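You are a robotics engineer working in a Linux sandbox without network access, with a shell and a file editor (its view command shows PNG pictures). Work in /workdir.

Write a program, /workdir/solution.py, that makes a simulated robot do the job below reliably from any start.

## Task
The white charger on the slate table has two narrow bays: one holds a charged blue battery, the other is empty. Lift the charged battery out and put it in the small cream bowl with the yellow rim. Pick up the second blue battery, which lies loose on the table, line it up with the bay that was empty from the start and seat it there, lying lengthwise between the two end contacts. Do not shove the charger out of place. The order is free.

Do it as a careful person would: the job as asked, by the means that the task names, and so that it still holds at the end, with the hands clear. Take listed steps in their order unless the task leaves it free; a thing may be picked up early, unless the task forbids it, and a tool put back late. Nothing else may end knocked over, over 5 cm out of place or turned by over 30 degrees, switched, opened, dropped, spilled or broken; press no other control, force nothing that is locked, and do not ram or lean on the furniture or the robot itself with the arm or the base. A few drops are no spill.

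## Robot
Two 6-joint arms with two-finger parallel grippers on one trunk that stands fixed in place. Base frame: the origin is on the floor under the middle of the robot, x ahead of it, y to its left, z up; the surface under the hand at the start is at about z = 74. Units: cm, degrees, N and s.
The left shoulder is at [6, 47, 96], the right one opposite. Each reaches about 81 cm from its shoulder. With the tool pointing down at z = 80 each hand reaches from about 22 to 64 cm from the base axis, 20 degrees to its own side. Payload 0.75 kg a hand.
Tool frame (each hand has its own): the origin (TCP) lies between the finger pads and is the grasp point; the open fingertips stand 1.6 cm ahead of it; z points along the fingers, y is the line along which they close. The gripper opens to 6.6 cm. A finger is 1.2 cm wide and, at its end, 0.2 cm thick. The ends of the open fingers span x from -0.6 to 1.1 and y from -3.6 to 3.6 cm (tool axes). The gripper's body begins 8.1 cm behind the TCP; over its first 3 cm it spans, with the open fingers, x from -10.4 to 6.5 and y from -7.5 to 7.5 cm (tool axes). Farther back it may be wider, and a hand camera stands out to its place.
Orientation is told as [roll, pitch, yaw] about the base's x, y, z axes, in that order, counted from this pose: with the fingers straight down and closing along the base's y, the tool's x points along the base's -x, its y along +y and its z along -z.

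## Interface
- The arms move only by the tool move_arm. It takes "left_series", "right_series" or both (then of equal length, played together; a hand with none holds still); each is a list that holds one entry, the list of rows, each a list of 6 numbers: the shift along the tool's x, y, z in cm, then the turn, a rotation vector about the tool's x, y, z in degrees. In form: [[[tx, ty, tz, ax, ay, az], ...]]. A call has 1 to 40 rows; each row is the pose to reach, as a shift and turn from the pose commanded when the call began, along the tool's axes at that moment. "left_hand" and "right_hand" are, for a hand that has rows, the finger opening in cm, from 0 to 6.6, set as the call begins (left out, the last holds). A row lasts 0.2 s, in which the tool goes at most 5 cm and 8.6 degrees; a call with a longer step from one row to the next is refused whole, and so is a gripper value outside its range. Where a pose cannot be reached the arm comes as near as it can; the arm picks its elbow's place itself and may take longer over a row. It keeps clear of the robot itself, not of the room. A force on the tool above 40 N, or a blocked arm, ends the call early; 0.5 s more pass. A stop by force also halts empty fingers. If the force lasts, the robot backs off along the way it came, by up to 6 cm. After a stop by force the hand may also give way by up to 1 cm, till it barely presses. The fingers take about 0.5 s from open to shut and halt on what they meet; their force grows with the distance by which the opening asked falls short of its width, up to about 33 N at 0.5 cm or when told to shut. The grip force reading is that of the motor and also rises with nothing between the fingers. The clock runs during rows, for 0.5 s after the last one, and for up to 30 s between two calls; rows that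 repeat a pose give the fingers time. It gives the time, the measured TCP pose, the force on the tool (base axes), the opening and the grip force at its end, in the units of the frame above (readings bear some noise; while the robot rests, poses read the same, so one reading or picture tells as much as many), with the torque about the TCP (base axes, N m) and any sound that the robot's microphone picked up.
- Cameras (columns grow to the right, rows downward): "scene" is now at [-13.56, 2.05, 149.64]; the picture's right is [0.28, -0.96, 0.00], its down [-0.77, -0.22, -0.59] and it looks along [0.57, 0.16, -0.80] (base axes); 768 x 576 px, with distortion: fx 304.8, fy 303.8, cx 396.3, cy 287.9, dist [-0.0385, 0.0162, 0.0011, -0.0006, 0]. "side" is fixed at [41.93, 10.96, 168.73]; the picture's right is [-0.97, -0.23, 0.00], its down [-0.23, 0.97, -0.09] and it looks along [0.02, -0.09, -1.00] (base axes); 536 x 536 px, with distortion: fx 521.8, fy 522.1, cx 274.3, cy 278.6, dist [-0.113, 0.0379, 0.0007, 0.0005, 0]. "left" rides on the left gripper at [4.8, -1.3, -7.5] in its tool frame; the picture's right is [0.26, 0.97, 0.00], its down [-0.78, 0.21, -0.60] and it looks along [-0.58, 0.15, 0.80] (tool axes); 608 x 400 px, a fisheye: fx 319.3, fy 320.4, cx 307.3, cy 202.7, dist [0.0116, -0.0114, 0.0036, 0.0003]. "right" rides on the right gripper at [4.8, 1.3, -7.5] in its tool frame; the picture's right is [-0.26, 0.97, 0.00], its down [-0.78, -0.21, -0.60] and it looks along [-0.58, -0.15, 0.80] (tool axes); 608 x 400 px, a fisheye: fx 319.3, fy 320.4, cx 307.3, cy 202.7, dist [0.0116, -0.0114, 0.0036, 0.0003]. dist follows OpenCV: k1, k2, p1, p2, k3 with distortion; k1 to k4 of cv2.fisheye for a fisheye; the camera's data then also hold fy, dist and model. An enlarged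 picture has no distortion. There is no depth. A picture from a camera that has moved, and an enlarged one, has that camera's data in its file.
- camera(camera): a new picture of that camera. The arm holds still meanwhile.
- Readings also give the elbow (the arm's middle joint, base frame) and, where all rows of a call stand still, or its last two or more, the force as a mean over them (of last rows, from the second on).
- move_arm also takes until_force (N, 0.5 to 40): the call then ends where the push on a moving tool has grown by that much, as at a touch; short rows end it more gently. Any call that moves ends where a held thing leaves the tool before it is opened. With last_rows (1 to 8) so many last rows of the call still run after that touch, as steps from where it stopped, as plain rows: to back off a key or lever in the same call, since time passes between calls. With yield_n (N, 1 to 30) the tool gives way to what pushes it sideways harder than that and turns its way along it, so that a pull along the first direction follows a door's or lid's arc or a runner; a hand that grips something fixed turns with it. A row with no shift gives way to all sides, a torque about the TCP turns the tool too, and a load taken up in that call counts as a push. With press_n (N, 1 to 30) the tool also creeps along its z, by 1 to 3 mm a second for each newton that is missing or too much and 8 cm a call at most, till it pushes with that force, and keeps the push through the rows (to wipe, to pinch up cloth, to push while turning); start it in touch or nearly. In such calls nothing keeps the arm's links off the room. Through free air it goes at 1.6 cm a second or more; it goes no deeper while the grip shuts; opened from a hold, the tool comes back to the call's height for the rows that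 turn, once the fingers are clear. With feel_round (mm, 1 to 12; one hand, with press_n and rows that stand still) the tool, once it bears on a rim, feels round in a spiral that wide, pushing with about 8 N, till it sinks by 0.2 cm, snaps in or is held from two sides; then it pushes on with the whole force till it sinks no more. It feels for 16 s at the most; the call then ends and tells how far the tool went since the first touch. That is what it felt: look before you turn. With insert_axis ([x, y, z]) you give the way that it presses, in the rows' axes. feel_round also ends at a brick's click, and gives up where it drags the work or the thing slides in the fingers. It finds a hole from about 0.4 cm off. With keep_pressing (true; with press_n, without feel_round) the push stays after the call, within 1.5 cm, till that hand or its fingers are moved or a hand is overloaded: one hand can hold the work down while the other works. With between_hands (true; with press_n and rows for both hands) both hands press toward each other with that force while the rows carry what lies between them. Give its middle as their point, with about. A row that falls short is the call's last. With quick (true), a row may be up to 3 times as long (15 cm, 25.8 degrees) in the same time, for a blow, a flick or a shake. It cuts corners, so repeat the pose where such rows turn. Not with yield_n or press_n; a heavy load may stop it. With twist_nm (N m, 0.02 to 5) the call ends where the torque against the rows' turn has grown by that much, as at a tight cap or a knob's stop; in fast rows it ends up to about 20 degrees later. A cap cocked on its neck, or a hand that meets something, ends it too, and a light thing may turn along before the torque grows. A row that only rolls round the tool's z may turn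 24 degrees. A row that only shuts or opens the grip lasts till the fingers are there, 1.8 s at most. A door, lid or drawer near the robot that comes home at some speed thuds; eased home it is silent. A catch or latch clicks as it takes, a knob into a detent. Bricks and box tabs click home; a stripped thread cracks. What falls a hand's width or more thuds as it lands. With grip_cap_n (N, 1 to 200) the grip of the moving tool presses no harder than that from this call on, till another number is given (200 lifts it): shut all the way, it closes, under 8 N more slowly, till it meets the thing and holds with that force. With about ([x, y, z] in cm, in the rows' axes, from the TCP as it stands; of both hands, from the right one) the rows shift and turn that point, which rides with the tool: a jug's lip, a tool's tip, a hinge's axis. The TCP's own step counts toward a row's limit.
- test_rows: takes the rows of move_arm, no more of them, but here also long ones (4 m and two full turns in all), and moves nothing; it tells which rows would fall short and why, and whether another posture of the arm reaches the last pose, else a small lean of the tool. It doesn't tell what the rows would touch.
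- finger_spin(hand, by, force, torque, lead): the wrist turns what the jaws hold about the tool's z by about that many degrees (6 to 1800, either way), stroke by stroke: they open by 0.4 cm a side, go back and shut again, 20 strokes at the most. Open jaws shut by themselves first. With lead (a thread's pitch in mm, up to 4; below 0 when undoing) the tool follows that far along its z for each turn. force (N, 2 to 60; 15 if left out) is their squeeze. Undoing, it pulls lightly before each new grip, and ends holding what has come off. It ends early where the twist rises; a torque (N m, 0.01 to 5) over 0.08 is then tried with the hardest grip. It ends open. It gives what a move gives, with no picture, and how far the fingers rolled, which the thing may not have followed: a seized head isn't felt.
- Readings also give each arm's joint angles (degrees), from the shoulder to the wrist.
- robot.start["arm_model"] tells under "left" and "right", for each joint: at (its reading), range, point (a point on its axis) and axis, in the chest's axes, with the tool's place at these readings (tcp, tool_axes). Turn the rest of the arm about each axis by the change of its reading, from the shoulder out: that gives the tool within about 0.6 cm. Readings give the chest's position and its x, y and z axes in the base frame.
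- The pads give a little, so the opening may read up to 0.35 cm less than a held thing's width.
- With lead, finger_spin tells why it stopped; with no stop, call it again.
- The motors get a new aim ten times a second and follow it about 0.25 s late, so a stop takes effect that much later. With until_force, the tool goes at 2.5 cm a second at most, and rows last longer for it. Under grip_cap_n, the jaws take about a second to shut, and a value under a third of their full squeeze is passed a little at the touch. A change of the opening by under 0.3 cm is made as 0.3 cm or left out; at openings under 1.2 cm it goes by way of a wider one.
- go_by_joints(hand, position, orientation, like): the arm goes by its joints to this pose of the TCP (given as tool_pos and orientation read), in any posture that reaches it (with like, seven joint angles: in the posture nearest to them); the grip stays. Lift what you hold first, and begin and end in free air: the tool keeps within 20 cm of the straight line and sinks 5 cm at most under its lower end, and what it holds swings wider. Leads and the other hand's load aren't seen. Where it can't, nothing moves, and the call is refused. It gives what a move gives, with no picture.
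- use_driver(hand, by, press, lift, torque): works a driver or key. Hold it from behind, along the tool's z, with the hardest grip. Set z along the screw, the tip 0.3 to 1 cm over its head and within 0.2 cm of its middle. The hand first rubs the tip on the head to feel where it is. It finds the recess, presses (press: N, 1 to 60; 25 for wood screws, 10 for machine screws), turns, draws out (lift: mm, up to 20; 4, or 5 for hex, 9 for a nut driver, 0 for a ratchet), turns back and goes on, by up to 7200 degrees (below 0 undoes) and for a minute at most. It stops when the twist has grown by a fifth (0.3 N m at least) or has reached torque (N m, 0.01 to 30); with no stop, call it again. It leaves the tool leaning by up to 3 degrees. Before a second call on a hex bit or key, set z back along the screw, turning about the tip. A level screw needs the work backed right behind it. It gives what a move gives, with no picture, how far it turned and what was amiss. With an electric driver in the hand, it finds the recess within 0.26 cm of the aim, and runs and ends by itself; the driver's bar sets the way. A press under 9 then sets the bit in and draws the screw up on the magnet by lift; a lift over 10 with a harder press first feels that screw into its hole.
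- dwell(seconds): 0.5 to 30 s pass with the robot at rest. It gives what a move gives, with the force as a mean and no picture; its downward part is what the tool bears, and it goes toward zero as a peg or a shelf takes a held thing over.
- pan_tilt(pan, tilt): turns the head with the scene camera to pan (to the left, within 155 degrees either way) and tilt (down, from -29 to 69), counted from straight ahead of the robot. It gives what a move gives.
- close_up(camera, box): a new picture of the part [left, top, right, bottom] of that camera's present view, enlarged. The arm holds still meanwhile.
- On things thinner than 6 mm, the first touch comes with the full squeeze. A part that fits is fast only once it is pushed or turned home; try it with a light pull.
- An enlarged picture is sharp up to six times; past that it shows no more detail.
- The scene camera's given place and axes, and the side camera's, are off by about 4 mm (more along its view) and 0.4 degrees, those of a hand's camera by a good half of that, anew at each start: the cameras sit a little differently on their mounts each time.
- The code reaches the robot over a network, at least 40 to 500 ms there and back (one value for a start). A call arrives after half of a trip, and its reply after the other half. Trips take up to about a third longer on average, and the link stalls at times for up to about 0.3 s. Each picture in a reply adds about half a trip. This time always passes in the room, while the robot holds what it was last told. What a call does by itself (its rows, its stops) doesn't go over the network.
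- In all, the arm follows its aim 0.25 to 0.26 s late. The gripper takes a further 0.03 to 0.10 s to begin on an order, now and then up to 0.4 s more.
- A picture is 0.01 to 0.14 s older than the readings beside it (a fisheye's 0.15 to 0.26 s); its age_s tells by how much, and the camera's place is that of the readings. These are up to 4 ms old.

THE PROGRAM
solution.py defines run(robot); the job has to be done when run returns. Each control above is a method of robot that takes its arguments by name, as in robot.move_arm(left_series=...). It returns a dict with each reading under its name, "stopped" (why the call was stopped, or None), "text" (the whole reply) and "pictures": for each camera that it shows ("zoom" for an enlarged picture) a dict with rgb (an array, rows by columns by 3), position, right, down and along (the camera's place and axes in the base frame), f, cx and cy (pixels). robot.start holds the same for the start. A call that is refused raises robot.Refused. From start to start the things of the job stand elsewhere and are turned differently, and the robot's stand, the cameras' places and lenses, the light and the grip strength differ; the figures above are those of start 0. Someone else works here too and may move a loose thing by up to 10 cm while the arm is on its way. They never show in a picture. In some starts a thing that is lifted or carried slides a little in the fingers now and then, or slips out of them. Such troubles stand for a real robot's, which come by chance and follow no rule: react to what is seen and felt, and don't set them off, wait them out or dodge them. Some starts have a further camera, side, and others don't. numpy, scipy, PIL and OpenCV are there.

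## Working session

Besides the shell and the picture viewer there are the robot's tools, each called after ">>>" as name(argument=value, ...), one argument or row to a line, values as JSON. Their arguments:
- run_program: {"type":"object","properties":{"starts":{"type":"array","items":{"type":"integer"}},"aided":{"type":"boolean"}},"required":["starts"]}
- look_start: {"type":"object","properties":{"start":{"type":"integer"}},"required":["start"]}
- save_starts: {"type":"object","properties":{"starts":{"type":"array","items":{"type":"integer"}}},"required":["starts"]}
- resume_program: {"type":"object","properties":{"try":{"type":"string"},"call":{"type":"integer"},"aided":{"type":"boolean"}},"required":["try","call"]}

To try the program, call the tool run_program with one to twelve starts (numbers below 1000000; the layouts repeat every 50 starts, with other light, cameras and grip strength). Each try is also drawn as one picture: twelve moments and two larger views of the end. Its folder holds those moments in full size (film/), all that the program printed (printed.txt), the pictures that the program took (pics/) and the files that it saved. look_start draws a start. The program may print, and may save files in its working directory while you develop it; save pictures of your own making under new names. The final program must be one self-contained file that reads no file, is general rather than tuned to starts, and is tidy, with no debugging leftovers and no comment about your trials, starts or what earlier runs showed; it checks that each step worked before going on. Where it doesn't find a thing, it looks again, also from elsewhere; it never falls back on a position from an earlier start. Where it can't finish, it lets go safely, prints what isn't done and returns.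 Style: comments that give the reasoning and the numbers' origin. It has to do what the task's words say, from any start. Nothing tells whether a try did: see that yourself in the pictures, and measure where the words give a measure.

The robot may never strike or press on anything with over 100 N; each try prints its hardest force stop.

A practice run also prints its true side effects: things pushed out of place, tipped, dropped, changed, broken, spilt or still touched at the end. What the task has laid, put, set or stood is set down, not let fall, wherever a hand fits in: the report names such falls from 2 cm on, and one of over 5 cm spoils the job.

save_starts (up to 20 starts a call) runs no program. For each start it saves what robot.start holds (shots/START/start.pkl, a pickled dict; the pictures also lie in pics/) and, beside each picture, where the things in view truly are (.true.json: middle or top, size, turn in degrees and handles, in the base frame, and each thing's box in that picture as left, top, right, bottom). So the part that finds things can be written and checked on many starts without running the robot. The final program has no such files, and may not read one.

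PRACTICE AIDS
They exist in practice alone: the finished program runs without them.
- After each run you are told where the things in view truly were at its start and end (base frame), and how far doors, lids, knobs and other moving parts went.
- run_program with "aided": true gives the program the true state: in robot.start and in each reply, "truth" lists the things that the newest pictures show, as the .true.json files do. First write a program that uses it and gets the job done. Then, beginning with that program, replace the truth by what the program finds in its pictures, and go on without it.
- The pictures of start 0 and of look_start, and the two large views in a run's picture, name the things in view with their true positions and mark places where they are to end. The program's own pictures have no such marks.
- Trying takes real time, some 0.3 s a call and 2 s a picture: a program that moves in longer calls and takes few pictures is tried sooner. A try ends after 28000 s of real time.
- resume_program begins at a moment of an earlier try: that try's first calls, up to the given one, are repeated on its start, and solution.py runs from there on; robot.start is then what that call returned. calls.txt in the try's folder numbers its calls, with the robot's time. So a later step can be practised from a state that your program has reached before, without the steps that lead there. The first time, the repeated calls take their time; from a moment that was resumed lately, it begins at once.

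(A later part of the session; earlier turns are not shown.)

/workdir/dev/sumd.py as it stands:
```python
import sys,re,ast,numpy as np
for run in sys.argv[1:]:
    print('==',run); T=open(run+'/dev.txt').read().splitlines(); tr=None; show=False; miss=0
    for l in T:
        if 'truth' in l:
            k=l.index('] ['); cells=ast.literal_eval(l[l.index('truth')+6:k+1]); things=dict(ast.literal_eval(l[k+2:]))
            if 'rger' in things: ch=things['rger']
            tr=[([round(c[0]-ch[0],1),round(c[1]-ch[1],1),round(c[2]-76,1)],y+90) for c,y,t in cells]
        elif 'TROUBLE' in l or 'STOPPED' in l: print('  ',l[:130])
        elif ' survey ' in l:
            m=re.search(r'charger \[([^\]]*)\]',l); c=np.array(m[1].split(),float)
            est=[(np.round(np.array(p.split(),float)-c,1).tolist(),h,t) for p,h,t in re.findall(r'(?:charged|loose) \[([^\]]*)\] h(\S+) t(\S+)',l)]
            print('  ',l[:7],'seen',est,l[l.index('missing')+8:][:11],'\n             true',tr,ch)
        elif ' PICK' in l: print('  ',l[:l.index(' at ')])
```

>>> run_program(
  starts=[51,86,59,53,63,52],
  aided=true,
)

```text
start 51: the program ran to its end; ended at 1153 s after 388 calls; force stops 0; side effects: none; picture: runs/020_start51/film.png
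truly, at the start (base frame, cm): rechargeable cell middle [46.2, -7.1, 76.7], turned -90.0 degrees; small mixing bowl middle [35.8, 13.7, 76.8], turned 170.0 degrees; rechargeable cell middle [39.6, -27.8, 74.7], turned 141.0 degrees; left charger bay top [46.2, -2.8, 76.0], turned -90.0 degrees; cell charger middle [44.6, -5.0, 75.6], turned -90.0 degrees; cell charger cord middle [57.6, -3.4, 77.2]; cell charger plug middle [68.0, -5.0, 76.1], turned -90.0 degrees
truly, at the end (base frame, cm): rechargeable cell middle [35.9, 13.7, 75.2], turned 90.0 degrees; small mixing bowl middle [35.8, 13.7, 76.8], turned 170.0 degrees; rechargeable cell middle [39.1, 8.5, 74.7], turned 94.0 degrees; left charger bay top [46.2, -2.8, 76.0], turned -90.0 degrees; cell charger middle [44.7, -5.0, 75.6], turned -90.0 degrees
Looking again: DROP of charged at [-5.40 -2.40  2.60] yaw 0.
Looking again: DROP of charged at [-8.50 -4.80  2.40] yaw -0.
Looking again: DROP of loose at [-2.40  2.10  3.40] yaw -0.
Looking again: the cell is not where it was expected.
Looking again: the cell is not where it was expected.
Looking again: the cell is not where it was expected.
Looking again: the cell is not where it was expected.
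Looking again: the cell is not where it was expected.
Looking again: the cell is not where it was expected.
Looking again: the cell is not where it was expected.
Looking again: the cell is not where it was expected.
Looking again: the cell is not where it was expected.
NOT DONE: the loose cell seated in the empty bay.
Done: the charged cell in the bowl.

start 86: the program ran to its end; ended at 668 s after 285 calls; force stops 0; side effects: none; picture: runs/020_start86/film.png
truly, at the start (base frame, cm): rechargeable cell middle [51.3, -2.1, 76.7], turned -90.0 degrees; small mixing bowl middle [35.2, 16.3, 76.8], turned 180.0 degrees; rechargeable cell middle [34.9, -20.1, 74.7], turned 154.0 degrees; left charger bay top [51.2, 2.2, 76.0], turned -90.0 degrees; cell charger middle [49.7, 0.0, 75.6], turned -90.0 degrees; cell charger cord middle [62.6, 1.5, 77.2]
truly, at the end (base frame, cm): rechargeable cell middle [35.5, 16.5, 75.2], turned -69.0 degrees; small mixing bowl middle [35.2, 16.3, 76.8], turned 180.0 degrees; rechargeable cell middle [51.1, 2.3, 76.7], turned -90.0 degrees; left charger bay top [51.3, 2.3, 76.0], turned -90.0 degrees
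Looking again: DROP of charged at [-1.90 -2.20  2.70] yaw 1.
Looking again: the cell cannot be put down the way it is held.
Looking again: DROP of loose at [-5.20  2.10  3.40] yaw 0.
Looking again: DROP of loose at [-6.30  2.30  3.50] yaw 0.
Looking again: DROP of loose at [ 0.90  2.30  3.30] yaw 0.
Done: the loose cell seated in the empty bay.
Done: the charged cell in the bowl.

start 59: the program ran to its end; ended at 537 s after 191 calls; force stops 0; side effects: none; picture: runs/020_start59/film.png
truly, at the start (base frame, cm): rechargeable cell middle [51.2, -7.1, 76.7], turned -90.0 degrees; small mixing bowl middle [37.8, 21.7, 76.8], turned -127.0 degrees; rechargeable cell middle [47.8, -29.8, 74.7], turned -18.0 degrees; left charger bay top [51.2, -2.8, 76.0], turned -90.0 degrees; cell charger middle [49.6, -5.0, 75.6], turned -90.0 degrees; cell charger cord middle [62.6, -3.5, 77.2]; cell charger plug middle [73.0, -5.0, 76.1], turned -90.0 degrees
truly, at the end (base frame, cm): rechargeable cell middle [38.1, 21.8, 75.2], turned 130.0 degrees; small mixing bowl middle [37.8, 21.7, 76.8], turned -127.0 degrees; rechargeable cell middle [51.2, -3.0, 76.7], turned 90.0 degrees; left charger bay top [51.2, -2.8, 76.0], turned -90.0 degrees
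Looking again: DROP of charged at [-6.60 -2.00  3.10] yaw 1.
Looking again: DROP of loose at [-6.50  2.30  3.30] yaw -0.
Looking again: DROP of loose at [ 0.50  2.10  3.30] yaw -0.
Looking again: DROP of loose at [-0.50  2.20  3.40] yaw -1.
Done: the loose cell seated in the empty bay.
Done: the charged cell in the bowl.

start 53: the program ran to its end; ended at 626 s after 241 calls; force stops 0; side effects: none; picture: runs/020_start53/film.png
truly, at the start (base frame, cm): rechargeable cell middle [46.2, -12.1, 76.7], turned -90.0 degrees; small mixing bowl middle [27.2, 7.5, 76.8], turned -84.0 degrees; rechargeable cell middle [32.0, -28.8, 74.7], turned 44.0 degrees; left charger bay top [46.2, -7.8, 76.0], turned -90.0 degrees; cell charger middle [44.6, -10.0, 75.6], turned -90.0 degrees; cell charger cord middle [57.6, -8.4, 77.2]
truly, at the end (base frame, cm): rechargeable cell middle [27.2, 7.7, 75.2], turned 9.0 degrees; small mixing bowl middle [27.2, 7.5, 76.8], turned -84.0 degrees; rechargeable cell middle [46.1, -7.8, 76.7], turned 90.0 degrees; left charger bay top [46.2, -7.8, 76.0], turned -90.0 degrees; cell charger middle [44.7, -10.0, 75.6], turned -90.0 degrees; cell charger cord middle [57.6, -8.4, 77.2]
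Looking again: DROP of charged at [-4.10 -2.00  3.00] yaw 1.
Looking again: DROP of charged at [-6.20 -2.50  2.40] yaw -1.
Looking again: DROP of loose at [-3.80  2.20  3.40] yaw -0.
Looking again: DROP of loose at [-4.50  1.60  2.90] yaw 3.
Looking again: DROP of loose at [-7.80  2.10  2.50] yaw 2.
Done: the loose cell seated in the empty bay.
Done: the charged cell in the bowl.

start 63: the program ran to its end; ended at 1242 s after 409 calls; force stops 0; side effects: none; picture: runs/020_start63/film.png
truly, at the start (base frame, cm): rechargeable cell middle [46.3, -7.1, 76.7], turned -90.0 degrees; small mixing bowl middle [34.1, 10.8, 76.8], turned -104.0 degrees; rechargeable cell middle [34.4, -23.7, 74.7], turned 127.0 degrees; left charger bay top [46.2, -2.8, 76.0], turned -90.0 degrees; cell charger middle [44.7, -5.0, 75.6], turned -90.0 degrees; cell charger cord middle [57.6, -3.4, 77.2]; cell charger plug middle [68.0, -5.0, 76.1], turned -90.0 degrees
truly, at the end (base frame, cm): rechargeable cell middle [37.2, 19.1, 75.2], turned -49.0 degrees; small mixing bowl middle [37.3, 19.2, 76.8], turned -105.0 degrees; rechargeable cell middle [37.9, 13.1, 74.7], turned 102.0 degrees; left charger bay top [46.2, -2.8, 76.0], turned -90.0 degrees
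Looking again: DROP of charged at [ 0.70 -2.20  2.20] yaw 1.
Looking again: DROP of charged at [-2.80 -2.50  3.10] yaw -2.
Looking again: DROP of loose at [-3.20  2.40  3.50] yaw 0.
Looking again: DROP of loose at [-6.30  4.40  3.00] yaw 1.
Looking again: DROP of loose at [-1.70  2.30  3.50] yaw -0.
Looking again: the cell is not where it was expected.
Looking again: the cell is not where it was expected.
Looking again: the cell is not where it was expected.
Looking again: the cell is not where it was expected.
Looking again: the cell is not where it was expected.
Looking again: the cell is not where it was expected.
Looking again: the cell is not where it was expected.
NOT DONE: the loose cell seated in the empty bay.
Done: the charged cell in the bowl.

start 52: the program ran to its end; ended at 734 s after 291 calls; force stops 0; side effects: none; picture: runs/020_start52/film.png
truly, at the start (base frame, cm): rechargeable cell middle [56.3, -7.1, 76.7], turned -90.0 degrees; small mixing bowl middle [37.5, 9.5, 76.8], turned 78.0 degrees; rechargeable cell middle [57.7, -15.2, 74.7], turned -26.0 degrees; left charger bay top [56.2, -2.8, 76.0], turned -90.0 degrees; cell charger middle [54.7, -5.0, 75.6], turned -90.0 degrees; cell charger cord middle [67.6, -3.4, 77.2]
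truly, at the end (base frame, cm): rechargeable cell middle [42.3, 2.2, 75.2], turned -144.0 degrees; small mixing bowl middle [40.6, 0.7, 76.8], turned 72.0 degrees; rechargeable cell middle [55.8, -2.0, 77.2], turned 55.0 degrees; left charger bay top [56.2, -2.7, 76.0], turned -90.0 degrees
Looking again: DROP of charged at [-7.60 -2.00  3.50] yaw 1.
Looking again: the bowl is not where it was.
Looking again: DROP of loose at [-4.80  2.10  3.80] yaw -0.
Looking again: the cell is not where it was expected.
Looking again: the cell is not where it was expected.
Looking again: the cell is not where it was expected.
Looking again: DROP of loose at [-7.10  2.40  3.20] yaw 0.
Looking again: DROP of loose at [-0.10  2.10  3.40] yaw -0.
Looking again: the loose cell is out of reach.
Looking again: the loose cell is out of reach.
Looking again: the loose cell is out of reach.
Looking again: the loose cell is out of reach.
NOT DONE: the loose cell seated in the empty bay.
Done: the charged cell in the bowl.
```

```bash
cd /workdir; python3 dev/sumd.py runs/020_start{51,63,52} | cut -c1-150 | sed 's/set().*//' | awk '/^==/{n=0} /not where|out of reach/{n++} n<4' | head -130
```

```text
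== runs/020_start51
     26.0  seen [([1.6, -2.1, 0.6], '0.5', '-0.2'), ([-4.9, -22.8, -1.3], '-124.0', '0.0')] 
             true [([1.6, -2.1, 0.7], 0.0), ([-5.0, -22.8, -1.3], 231.0)] [44.6, -5.0]
     37.5 PICK charged right [-0.98  0.00  0.17] pitch 10 roll 0
     70.3 TROUBLE Trouble('DROP of charged at [-5.40 -2.40  2.60] yaw 0')
     89.8  seen [([-5.2, -4.6, 0.6], '1.3', '-0.7'), ([-4.9, -22.9, -1.3], '-132.0', '0.0')] 
             true [([-5.2, -4.6, 0.7], 180.0), ([-5.0, -22.8, -1.3], 231.0)] [44.6, -5.0]
    101.3 PICK charged right [-1.00  0.00  0.09] pitch 5 roll 0
    134.3 TROUBLE Trouble('DROP of charged at [-8.50 -4.80  2.40] yaw -0')
    152.9  seen [([-8.4, -5.0, -1.3], '0.0', '0.0'), ([-4.9, -22.8, -1.3], '-124.0', '0.0')] 
             true [([-8.7, -4.9, -1.3], 179.0), ([-5.1, -22.8, -1.3], 231.0)] [44.7, -5.0]
    164.3 PICK charged right [-0.97  0.00  0.26] pitch 15 roll 0
    216.3 PICK charged left [-1.00  0.00  0.09] pitch 5 roll 0
    266.3 PICK loose right [-0.97  0.00  0.26] pitch 15 roll -5
    308.5 TROUBLE Trouble('DROP of loose at [-2.40  2.10  3.40] yaw -0')
    380.1  seen [([-7.9, 18.8, -0.8], '180.0', '0.0'), ([-6.1, 13.0, -0.8], '8.0', '0.0')] 
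             true [([-8.8, 18.7, -0.8], 180.0), ([-5.6, 13.5, -1.3], 184.0)] [44.7, -5.0]
    391.1 PICK loose right [-0.91  0.00  0.42] pitch 25 roll 15
    399.3 TROUBLE Trouble('the cell is not where it was expected')
    474.4  seen [([-7.9, 18.8, -0.8], '180.0', '0.0'), ([-5.9, 13.0, -0.8], '8.0', '0.0')] 
             true [([-8.8, 18.7, -0.8], 180.0), ([-5.6, 13.5, -1.3], 184.0)] [44.7, -5.0]
    485.2 PICK loose right [-0.91  0.00  0.42] pitch 25 roll 10
    493.5 TROUBLE Trouble('the cell is not where it was expected')
    568.1  seen [([-7.5, 18.5, -0.8], '180.0', '0.0'), ([-5.9, 13.0, -0.8], '8.0', '0.0')] 
             true [([-8.8, 18.7, -0.8], 180.0), ([-5.6, 13.5, -1.3], 184.0)] [44.7, -5.0]
    578.5 PICK loose right [-0.91  0.00  0.42] pitch 25 roll 10
    586.8 TROUBLE Trouble('the cell is not where it was expected')
    659.9  seen [([-7.9, 18.8, -0.8], '180.0', '0.0'), ([-6.1, 13.2, -0.8], '8.0', '0.0')] 
             true [([-8.8, 18.7, -0.8], 180.0), ([-5.6, 13.5, -1.3], 184.0)] [44.7, -5.0]
    669.6 PICK loose right [-0.94  0.00  0.34] pitch 20 roll 15
== runs/020_start63
     27.9  seen [([1.6, -2.1, 0.6], '0.3', '-0.1'), ([-10.6, -19.1, -1.3], '-148.0', '0.0')] 
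             true [([1.6, -2.1, 0.7], 0.0), ([-10.3, -18.7, -1.3], 217.0)] [44.7, -5.0]
     41.0 PICK charged right [-0.98  0.00  0.17] pitch 10 roll 0
     76.6 TROUBLE Trouble('DROP of charged at [ 0.70 -2.20  2.20] yaw 1')
     97.0  seen [([1.2, -2.2, 1.3], '-2.9', '-15.0'), ([-10.6, -19.1, -1.3], '-148.0', '0.0')] 
             true [([1.3, -2.2, 1.3], 0.0), ([-10.2, -18.7, -1.3], 217.0)] [44.6, -5.0]
    109.7 PICK charged right [-0.91  0.00  0.42] pitch 25 roll 0
    144.7 TROUBLE Trouble('DROP of charged at [-2.80 -2.50  3.10] yaw -2')
    164.9  seen [([-5.7, -17.3, -1.3], '-12.0', '0.0'), ([-10.7, -19.0, -1.3], '-148.0', '0.0')] 
             true [([-5.9, -17.1, -1.3], -15.0), ([-10.4, -18.7, -1.3], 217.0)] [44.6, -5.0]
    177.5 PICK charged right [-1.00  0.00  0.09] pitch 5 roll 0
    235.9 PICK charged left [-1.00  0.00  0.09] pitch 5 roll 0
    243.7 PICK charged left [-1.00  0.00  0.09] pitch 5 roll 0
    298.2 PICK loose right [-0.94  0.00  0.34] pitch 20 roll 15
    367.1 TROUBLE Trouble('DROP of loose at [-3.20  2.40  3.50] yaw 0')
    392.8  seen [([-6.8, 25.0, -0.8], '-140.0', '0.0'), ([-4.5, 4.4, 0.7], '2.1', '0.7')] 
             true [([-7.4, 24.1, -0.8], 41.0), ([-4.5, 4.4, 0.7], 182.0)] [44.6, -5.0]
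    392.8 PICK loose right [-0.87  0.00  0.50] pitch 30 roll 0
    444.5 TROUBLE Trouble('DROP of loose at [-6.30  4.40  3.00] yaw 1')
    471.0  seen [([-6.8, 25.0, -0.8], '-140.0', '0.0'), ([-13.7, 4.2, -1.3], '180.0', '0.0')] 
             true [([-7.4, 24.1, -0.8], 41.0), ([-13.3, 4.3, -1.3], 180.0)] [44.6, -5.0]
    471.0 PICK loose right [-0.97  0.00  0.26] pitch 15 roll 0
    528.9 TROUBLE Trouble('DROP of loose at [-1.70  2.30  3.50] yaw -0')
    609.9  seen [([-6.8, 25.0, -0.8], '-140.0', '0.0'), ([-7.4, 17.8, -0.8], '16.0', '0.0')] 
             true [([-7.4, 24.1, -0.8], 41.0), ([-6.7, 18.1, -1.3], 192.0)] [44.6, -5.0]
    619.7 PICK loose left [ 0.97 -0.00 -0.26] pitch 15 roll 0
    632.4 TROUBLE Trouble('the cell is not where it was expected')
    710.3  seen [([-6.8, 25.0, -0.8], '-140.0', '0.0'), ([-7.9, 17.8, -0.8], '16.0', '0.0')] 
             true [([-7.4, 24.1, -0.8], 41.0), ([-6.7, 18.1, -1.3], 192.0)] [44.6, -5.0]
    720.2 PICK loose left [ 0.94 -0.00 -0.34] pitch 20 roll 5
    732.9 TROUBLE Trouble('the cell is not where it was expected')
    813.5  seen [([-6.8, 25.0, -0.8], '-140.0', '0.0'), ([-7.9, 17.9, -0.8], '16.0', '0.0')] 
             true [([-7.4, 24.1, -0.8], 41.0), ([-6.7, 18.1, -1.3], 192.0)] [44.6, -5.0]
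    823.1 PICK loose left [ 0.97 -0.00 -0.26] pitch 15 roll 5
    835.8 TROUBLE Trouble('the cell is not where it was expected')
    915.9  seen [([-6.8, 25.0, -0.8], '-140.0', '0.0'), ([-7.5, 17.7, -0.8], '16.0', '0.0')] 
             true [([-7.4, 24.1, -0.8], 41.0), ([-6.7, 18.1, -1.3], 192.0)] [44.6, -5.0]
    924.7 PICK loose left [ 0.94 -0.00 -0.34] pitch 20 roll 5
== runs/020_start52
     22.7  seen [([1.6, -2.1, 0.6], '0.4', '-0.2'), ([3.0, -10.0, -1.3], '64.0', '0.0')] 
             true [([1.6, -2.1, 0.7], 0.0), ([3.0, -10.2, -1.3], 64.0)] [54.7, -5.0]
     35.3 PICK charged right [-0.87  0.00  0.50] pitch 30 roll 0
     65.9 TROUBLE Trouble('DROP of charged at [-7.60 -2.00  3.50] yaw 1')
     83.2  seen [([-9.4, -7.9, -1.3], '-20.0', '0.0'), ([3.0, -10.1, -1.3], '64.0', '0.0')] 
             true [([-9.6, -7.8, -1.3], -21.0), ([3.0, -10.3, -1.3], 64.0)] [54.7, -4.9]
     96.4 PICK charged right [-0.98  0.00  0.17] pitch 10 roll 0
    145.5 PICK charged left [-0.98  0.00  0.17] pitch 10 roll 0
    201.9 TROUBLE Trouble('the bowl is not where it was')
    219.4  seen [([-22.2, 17.1, -1.3], '32.0', '0.0'), ([3.0, -10.1, -1.3], '64.0', '0.0')] 
             true [([-22.3, 17.1, -1.3], 31.0), ([3.0, -10.3, -1.3], 64.0)] [54.7, -4.9]
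    230.4 PICK charged left [ 0.98 -0.00 -0.17] pitch 10 roll 0
    275.9 PICK loose right [-0.87  0.00  0.50] pitch 30 roll 0
    322.8 TROUBLE Trouble('DROP of loose at [-4.80  2.10  3.80] yaw -0')
    345.2  seen [([-12.5, 7.2, -0.8], '128.0', '0.0'), ([-4.0, 2.4, 0.6], '0.2', '-0.4')] 
             true [([-12.4, 7.0, -0.8], -57.0), ([-4.1, 2.5, 0.7], 0.0)] [54.7, -4.9]
    345.2 PICK loose right [-0.87  0.00  0.50] pitch 30 roll 0
    361.9 TROUBLE Trouble('the cell is not where it was expected')
    385.6  seen [([-12.5, 7.2, -0.8], '128.0', '0.0'), ([-4.0, 2.5, 0.7], '0.3', '-0.5')] 
             true [([-12.4, 7.0, -0.8], -57.0), ([-4.1, 2.5, 0.7], 0.0)] [54.7, -4.9]
    385.6 PICK loose right [-0.87  0.00  0.50] pitch 30 roll 0
    398.5 TROUBLE Trouble('the cell is not where it was expected')
    421.9  seen [([-12.5, 7.3, -0.8], '128.0', '0.0'), ([-4.0, 2.5, 0.7], '0.3', '-0.5')] 
             true [([-12.4, 7.0, -0.8], -57.0), ([-4.1, 2.5, 0.7], 0.0)] [54.7, -4.9]
    421.9 PICK loose right [-0.87  0.00  0.50] pitch 30 roll 0
```

```bash
cd /workdir && python3 dev/sumd.py runs/020_start{86,59,53} | cut -c1-130 | grep -v seen | head -80
```

```text
== runs/020_start86
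             true [([1.6, -2.1, 0.7], 0.0), ([-14.8, -20.1, -1.3], 244.0)] [49.7, 0.0]
     32.6 PICK charged right [-0.87  0.00  0.50] pitch 30 roll 2
     62.3 TROUBLE Trouble('DROP of charged at [-1.90 -2.20  2.70] yaw 1')
             true [([-2.8, -1.9, 1.5], -18.0), ([-14.8, -20.2, -1.3], 244.0)] [49.7, 0.1]
     90.2 PICK charged left [-0.94  0.00  0.34] pitch 20 roll -2
    122.9 TROUBLE Trouble('the cell cannot be put down the way it is held')
             true [([-10.0, -2.8, -1.3], 203.0), ([-14.8, -20.2, -1.3], 244.0)] [49.7, 0.1]
    150.5 PICK charged left [ 1.00 -0.00 -0.09] pitch 5 roll 15
    217.3 PICK loose right [ 1.00 -0.00  0.00] pitch 0 roll 0
    264.6 PICK loose left [-0.87  0.00  0.50] pitch 30 roll 0
    296.3 TROUBLE Trouble('DROP of loose at [-5.20  2.10  3.40] yaw 0')
             true [([-14.2, 16.4, -0.8], 21.0), ([-11.0, 2.2, -1.3], -1.0)] [49.7, 0.1]
    330.5 PICK loose left [ 0.98 -0.00 -0.17] pitch 10 roll 0
    386.1 PICK loose left [-0.91  0.00  0.42] pitch 25 roll 0
    422.8 TROUBLE Trouble('DROP of loose at [-6.30  2.30  3.50] yaw 0')
             true [([-14.2, 16.4, -0.8], 21.0), ([-10.1, 2.4, -1.3], 180.0)] [49.7, 0.1]
    457.9 PICK loose left [ 0.98 -0.00 -0.17] pitch 10 roll 0
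    513.1 PICK loose left [-0.87  0.00  0.50] pitch 30 roll 0
    551.7 TROUBLE Trouble('DROP of loose at [ 0.90  2.30  3.30] yaw 0')
             true [([-14.2, 16.4, -0.8], 21.0), ([1.0, 2.2, 1.3], -10.0)] [49.7, 0.1]
    576.1 PICK loose left [-0.77  0.00  0.64] pitch 40 roll -2
             true [([-14.2, 16.4, -0.8], 21.0), ([1.4, 2.2, 0.7], 0.0)] [49.7, 0.1]
== runs/020_start59
             true [([1.6, -2.1, 0.7], 0.0), ([-1.8, -24.8, -1.3], 72.0)] [49.6, -5.0]
     38.6 PICK charged right [-0.91  0.00  0.42] pitch 25 roll 0
     76.3 TROUBLE Trouble('DROP of charged at [-6.60 -2.00  3.10] yaw 1')
             true [([-11.1, -2.2, -1.3], 1.0), ([-1.9, -24.8, -1.3], 72.0)] [49.7, -5.0]
    106.9 PICK charged left [ 0.94 -0.00 -0.34] pitch 20 roll 10
    116.1 PICK charged left [ 0.97 -0.00 -0.26] pitch 15 roll 5
    183.6 PICK loose right [-0.87  0.00  0.50] pitch 30 roll 0
    243.9 TROUBLE Trouble('DROP of loose at [-6.50  2.30  3.30] yaw -0')
             true [([-11.6, 26.8, -0.8], 220.0), ([-11.2, 1.4, -1.3], 180.0)] [49.7, -5.0]
    270.2 PICK loose right [-0.94  0.00  0.34] pitch 20 roll -10
    337.2 TROUBLE Trouble('DROP of loose at [ 0.50  2.10  3.30] yaw -0')
             true [([-11.6, 26.8, -0.8], 220.0), ([1.3, 2.4, 1.3], 237.0)] [49.7, -5.0]
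    363.1 PICK loose right [-0.82  0.00  0.57] pitch 35 roll 2
    405.5 TROUBLE Trouble('DROP of loose at [-0.50  2.20  3.40] yaw -1')
             true [([-11.6, 26.8, -0.8], 220.0), ([1.0, 2.0, 1.3], 188.0)] [49.7, -5.0]
    432.4 PICK loose right [-0.77  0.00  0.64] pitch 40 roll 0
             true [([-11.6, 26.8, -0.8], 220.0), ([1.5, 2.0, 0.7], 180.0)] [49.7, -5.0]
== runs/020_start53
             true [([1.6, -2.1, 0.7], 0.0), ([-12.6, -18.8, -1.3], 134.0)] [44.6, -10.0]
     38.8 PICK charged right [-0.97  0.00  0.26] pitch 15 roll 0
     74.8 TROUBLE Trouble('DROP of charged at [-4.10 -2.00  3.00] yaw 1')
             true [([-4.5, -2.3, 0.7], -1.0), ([-12.7, -18.8, -1.3], 134.0)] [44.7, -10.0]
    108.7 PICK charged right [-0.94  0.00  0.34] pitch 20 roll 0
    149.7 TROUBLE Trouble('DROP of charged at [-6.20 -2.50  2.40] yaw -1')
             true [([-12.6, -2.0, -1.3], -9.0), ([-12.7, -18.8, -1.3], 134.0)] [44.7, -10.0]
    182.9 PICK charged right [ 0.97 -0.00 -0.26] pitch 15 roll 0
    241.2 PICK loose right [-0.98  0.00  0.17] pitch 10 roll 0
    288.3 TROUBLE Trouble('DROP of loose at [-3.80  2.20  3.40] yaw -0')
             true [([-17.5, 17.7, -0.8], 99.0), ([-4.0, 1.6, 0.7], 3.0)] [44.7, -10.0]
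    335.6 PICK loose right [-0.91  0.00  0.42] pitch 25 roll 0
    364.0 TROUBLE Trouble('DROP of loose at [-4.50  1.60  2.90] yaw 3')
             true [([-17.5, 17.7, -0.8], 99.0), ([-4.6, 2.2, 0.7], 3.0)] [44.7, -10.0]
    412.2 PICK loose right [-1.00  0.00  0.09] pitch 5 roll 0
    442.7 TROUBLE Trouble('DROP of loose at [-7.80  2.10  2.50] yaw 2')
             true [([-17.5, 17.7, -0.8], 99.0), ([-21.2, -13.8, -1.3], 136.0)] [44.7, -10.0]
    479.9 PICK loose right [ 0.94 -0.00 -0.34] pitch 20 roll -5
    537.5 PICK loose right [-0.98  0.00  0.17] pitch 10 roll 0
             true [([-17.5, 17.7, -0.8], 99.0), ([1.4, 2.2, 0.7], 180.0)] [44.7, -10.0]
```

```bash
cd /workdir && ls && wc -l src/*.py && cat src/a_head.py
```

```text
dev
lst.py
pics
runs
shots
solution.py
src
start0
  145 src/a_head.py
  478 src/b_vision.py
  246 src/c_arm.py
  644 src/d_job.py
 1513 total
"""Swap the batteries ("cells") of a two-bay charger.

The head camera finds charger, bowl and cells to about a centimetre. All finer work
is done with the hand cameras, by fitting 3-D outlines of the known things to the
edges in a picture. The charged cell goes to the bowl first, so that two cells never
crowd the charger. Then one hand seats the loose cell while the other hand's camera
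watches from the side. Where no one grip suits both ends of a way, the cell is laid
on the table and taken up anew. Every step is checked and, if need be, redone.

Units are cm and degrees. A pose is a 4 x 4 matrix in the base frame.
"""
import contextlib
import itertools

import cv2
import numpy as np
from scipy.ndimage import correlate1d, maximum_filter1d
from scipy.spatial import ConvexHull
from scipy.spatial.transform import Rotation

# ---- Sizes of the things, measured in enlarged pictures -----------------------------
TABLE_Z = 74.0                      # given with the robot
WORK_AREA = ((18, 76), (-48, 38))   # x and y range of the table that the arms can serve
DECK_X, DECK_Z = 18.0, 84.0         # front edge and top of the robot's own deck

# Cell frame: origin in the middle, x from the white end to the blue end.
CELL_R, CELL_HALF, BAND_X = 0.715, 2.45, -1.15

# Charger frame: origin in the middle of the top face, x from the display to the bays.
CHARGER_HALF, CHARGER_H, EDGE_R = (5.85, 5.0), 2.0, 0.62
DISPLAY_X, DISPLAY_Y = (-4.85, -2.85), 2.25
LAMP_X, LAMP_Y, LAMP_R, LAMP_H = -3.85, 3.6, 0.39, 0.09
BAY_X, BAY_Y = 1.55, 2.2
BAY_HALF = (2.65, 0.85)             # inside: a cell has 0.2 of play each way lengthwise
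WALL, RAIL_H, CONTACT_H = 0.3, 0.5, 1.2
CORD_H = 8.0                        # the cord arches this high behind the charger

BOWL_R, BOWL_H, BOWL_FLOOR = 7.4, 5.6, 0.5

# Hand frame: the tool's axes, with the origin midway between the fingers' ends.
TIP_IN_TOOL = (0.3, 0.0, 1.6)
TIP_HALF, TIP_THICK = 0.51, 0.16
WIDE_OPEN = 6.6
PLAY = 0.8                          # how much wider than a cell the fingers open to pass it

EX, EY, EZ = np.eye(3)
DOWN = np.diag([-1.0, 1.0, -1.0])   # tool axes at orientation [0, 0, 0]


class Trouble(Exception):
    """A step did not work. The job looks afresh and tries again."""


# ---- Geometry -----------------------------------------------------------------------
def unit(v):
    return v / (np.linalg.norm(v, axis=-1, keepdims=True) + 1e-12)


def turn(rotvec):
    return cv2.Rodrigues(np.radians(np.asarray(rotvec, float)))[0]


def rotvec_of(rotation):
    return Rotation.from_matrix(rotation).as_rotvec(degrees=True)


def wrap(angle):
    return (angle + 180) % 360 - 180


def heading(v):
    return np.degrees(np.arctan2(v[1], v[0]))


def frame(rotation=np.eye(3), place=(0, 0, 0)):
    pose = np.eye(4)
    pose[:3, :3], pose[:3, 3] = rotation, place
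    return pose


def level(place, yaw):
    return frame(turn(EZ * yaw), place)


def inv(pose):
    return frame(pose[:3, :3].T, -pose[:3, :3].T @ pose[:3, 3])


def apply(pose, points):
    return np.asarray(points, float) @ pose[:3, :3].T + pose[:3, 3]


def shifted(pose, shift):
    return frame(pose[:3, :3], pose[:3, 3] + shift)


def nudged(pose, change):
    """The pose shifted by change[:3] and turned about its own origin by change[3:]."""
    return frame(turn(change[3:]) @ pose[:3, :3], pose[:3, 3] + change[:3])


def change_between(pose, goal):
    """The change for which nudged(pose, change) is the goal."""
    return np.r_[goal[:3, 3] - pose[:3, 3], rotvec_of(goal[:3, :3] @ pose[:3, :3].T)]


def apart(a, b):
    """Distance between two poses as seen from above."""
    return np.linalg.norm(a[:2, 3] - b[:2, 3])


def rolled(cell, roll, up=EZ):
    """The same cell, its frame turned about the axis to stand upright and then by roll."""
    x = cell[:3, 0]
    y = unit(np.cross(up, x))
    return frame(np.stack([x, y, np.cross(x, y)], 1) @ turn(EX * roll), cell[:3, 3])


def eased(rows):
    """Shares of a way that needs so many rows at full pace, slowing down to its end."""
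    return np.sin(np.linspace(0, np.pi / 2, int(1.5 * rows) + 3)[1:])


def corners(*ranges):
    return np.array(list(itertools.product(*ranges)), float)


def solid(points):
    """A convex body, as the planes of its faces."""
    return ConvexHull(points).equations


def unhidden(points, eye, solids):
    """Which points can be seen from the eye, past the solids."""
    seen = np.ones(len(points), bool)
    for planes in solids:
        height = planes[:, :3] @ eye + planes[:, 3]
        slope = (points - eye) @ planes[:, :3].T
        crossing = -height / np.where(np.abs(slope) < 1e-9, 1e-9, slope)
        enters = np.where(slope < 0, crossing, 0).max(1)
        leaves = np.where(slope >= 0, crossing, 1).min(1)
        seen &= np.maximum(enters, 0) >= np.minimum(leaves, 1)
    return seen
```

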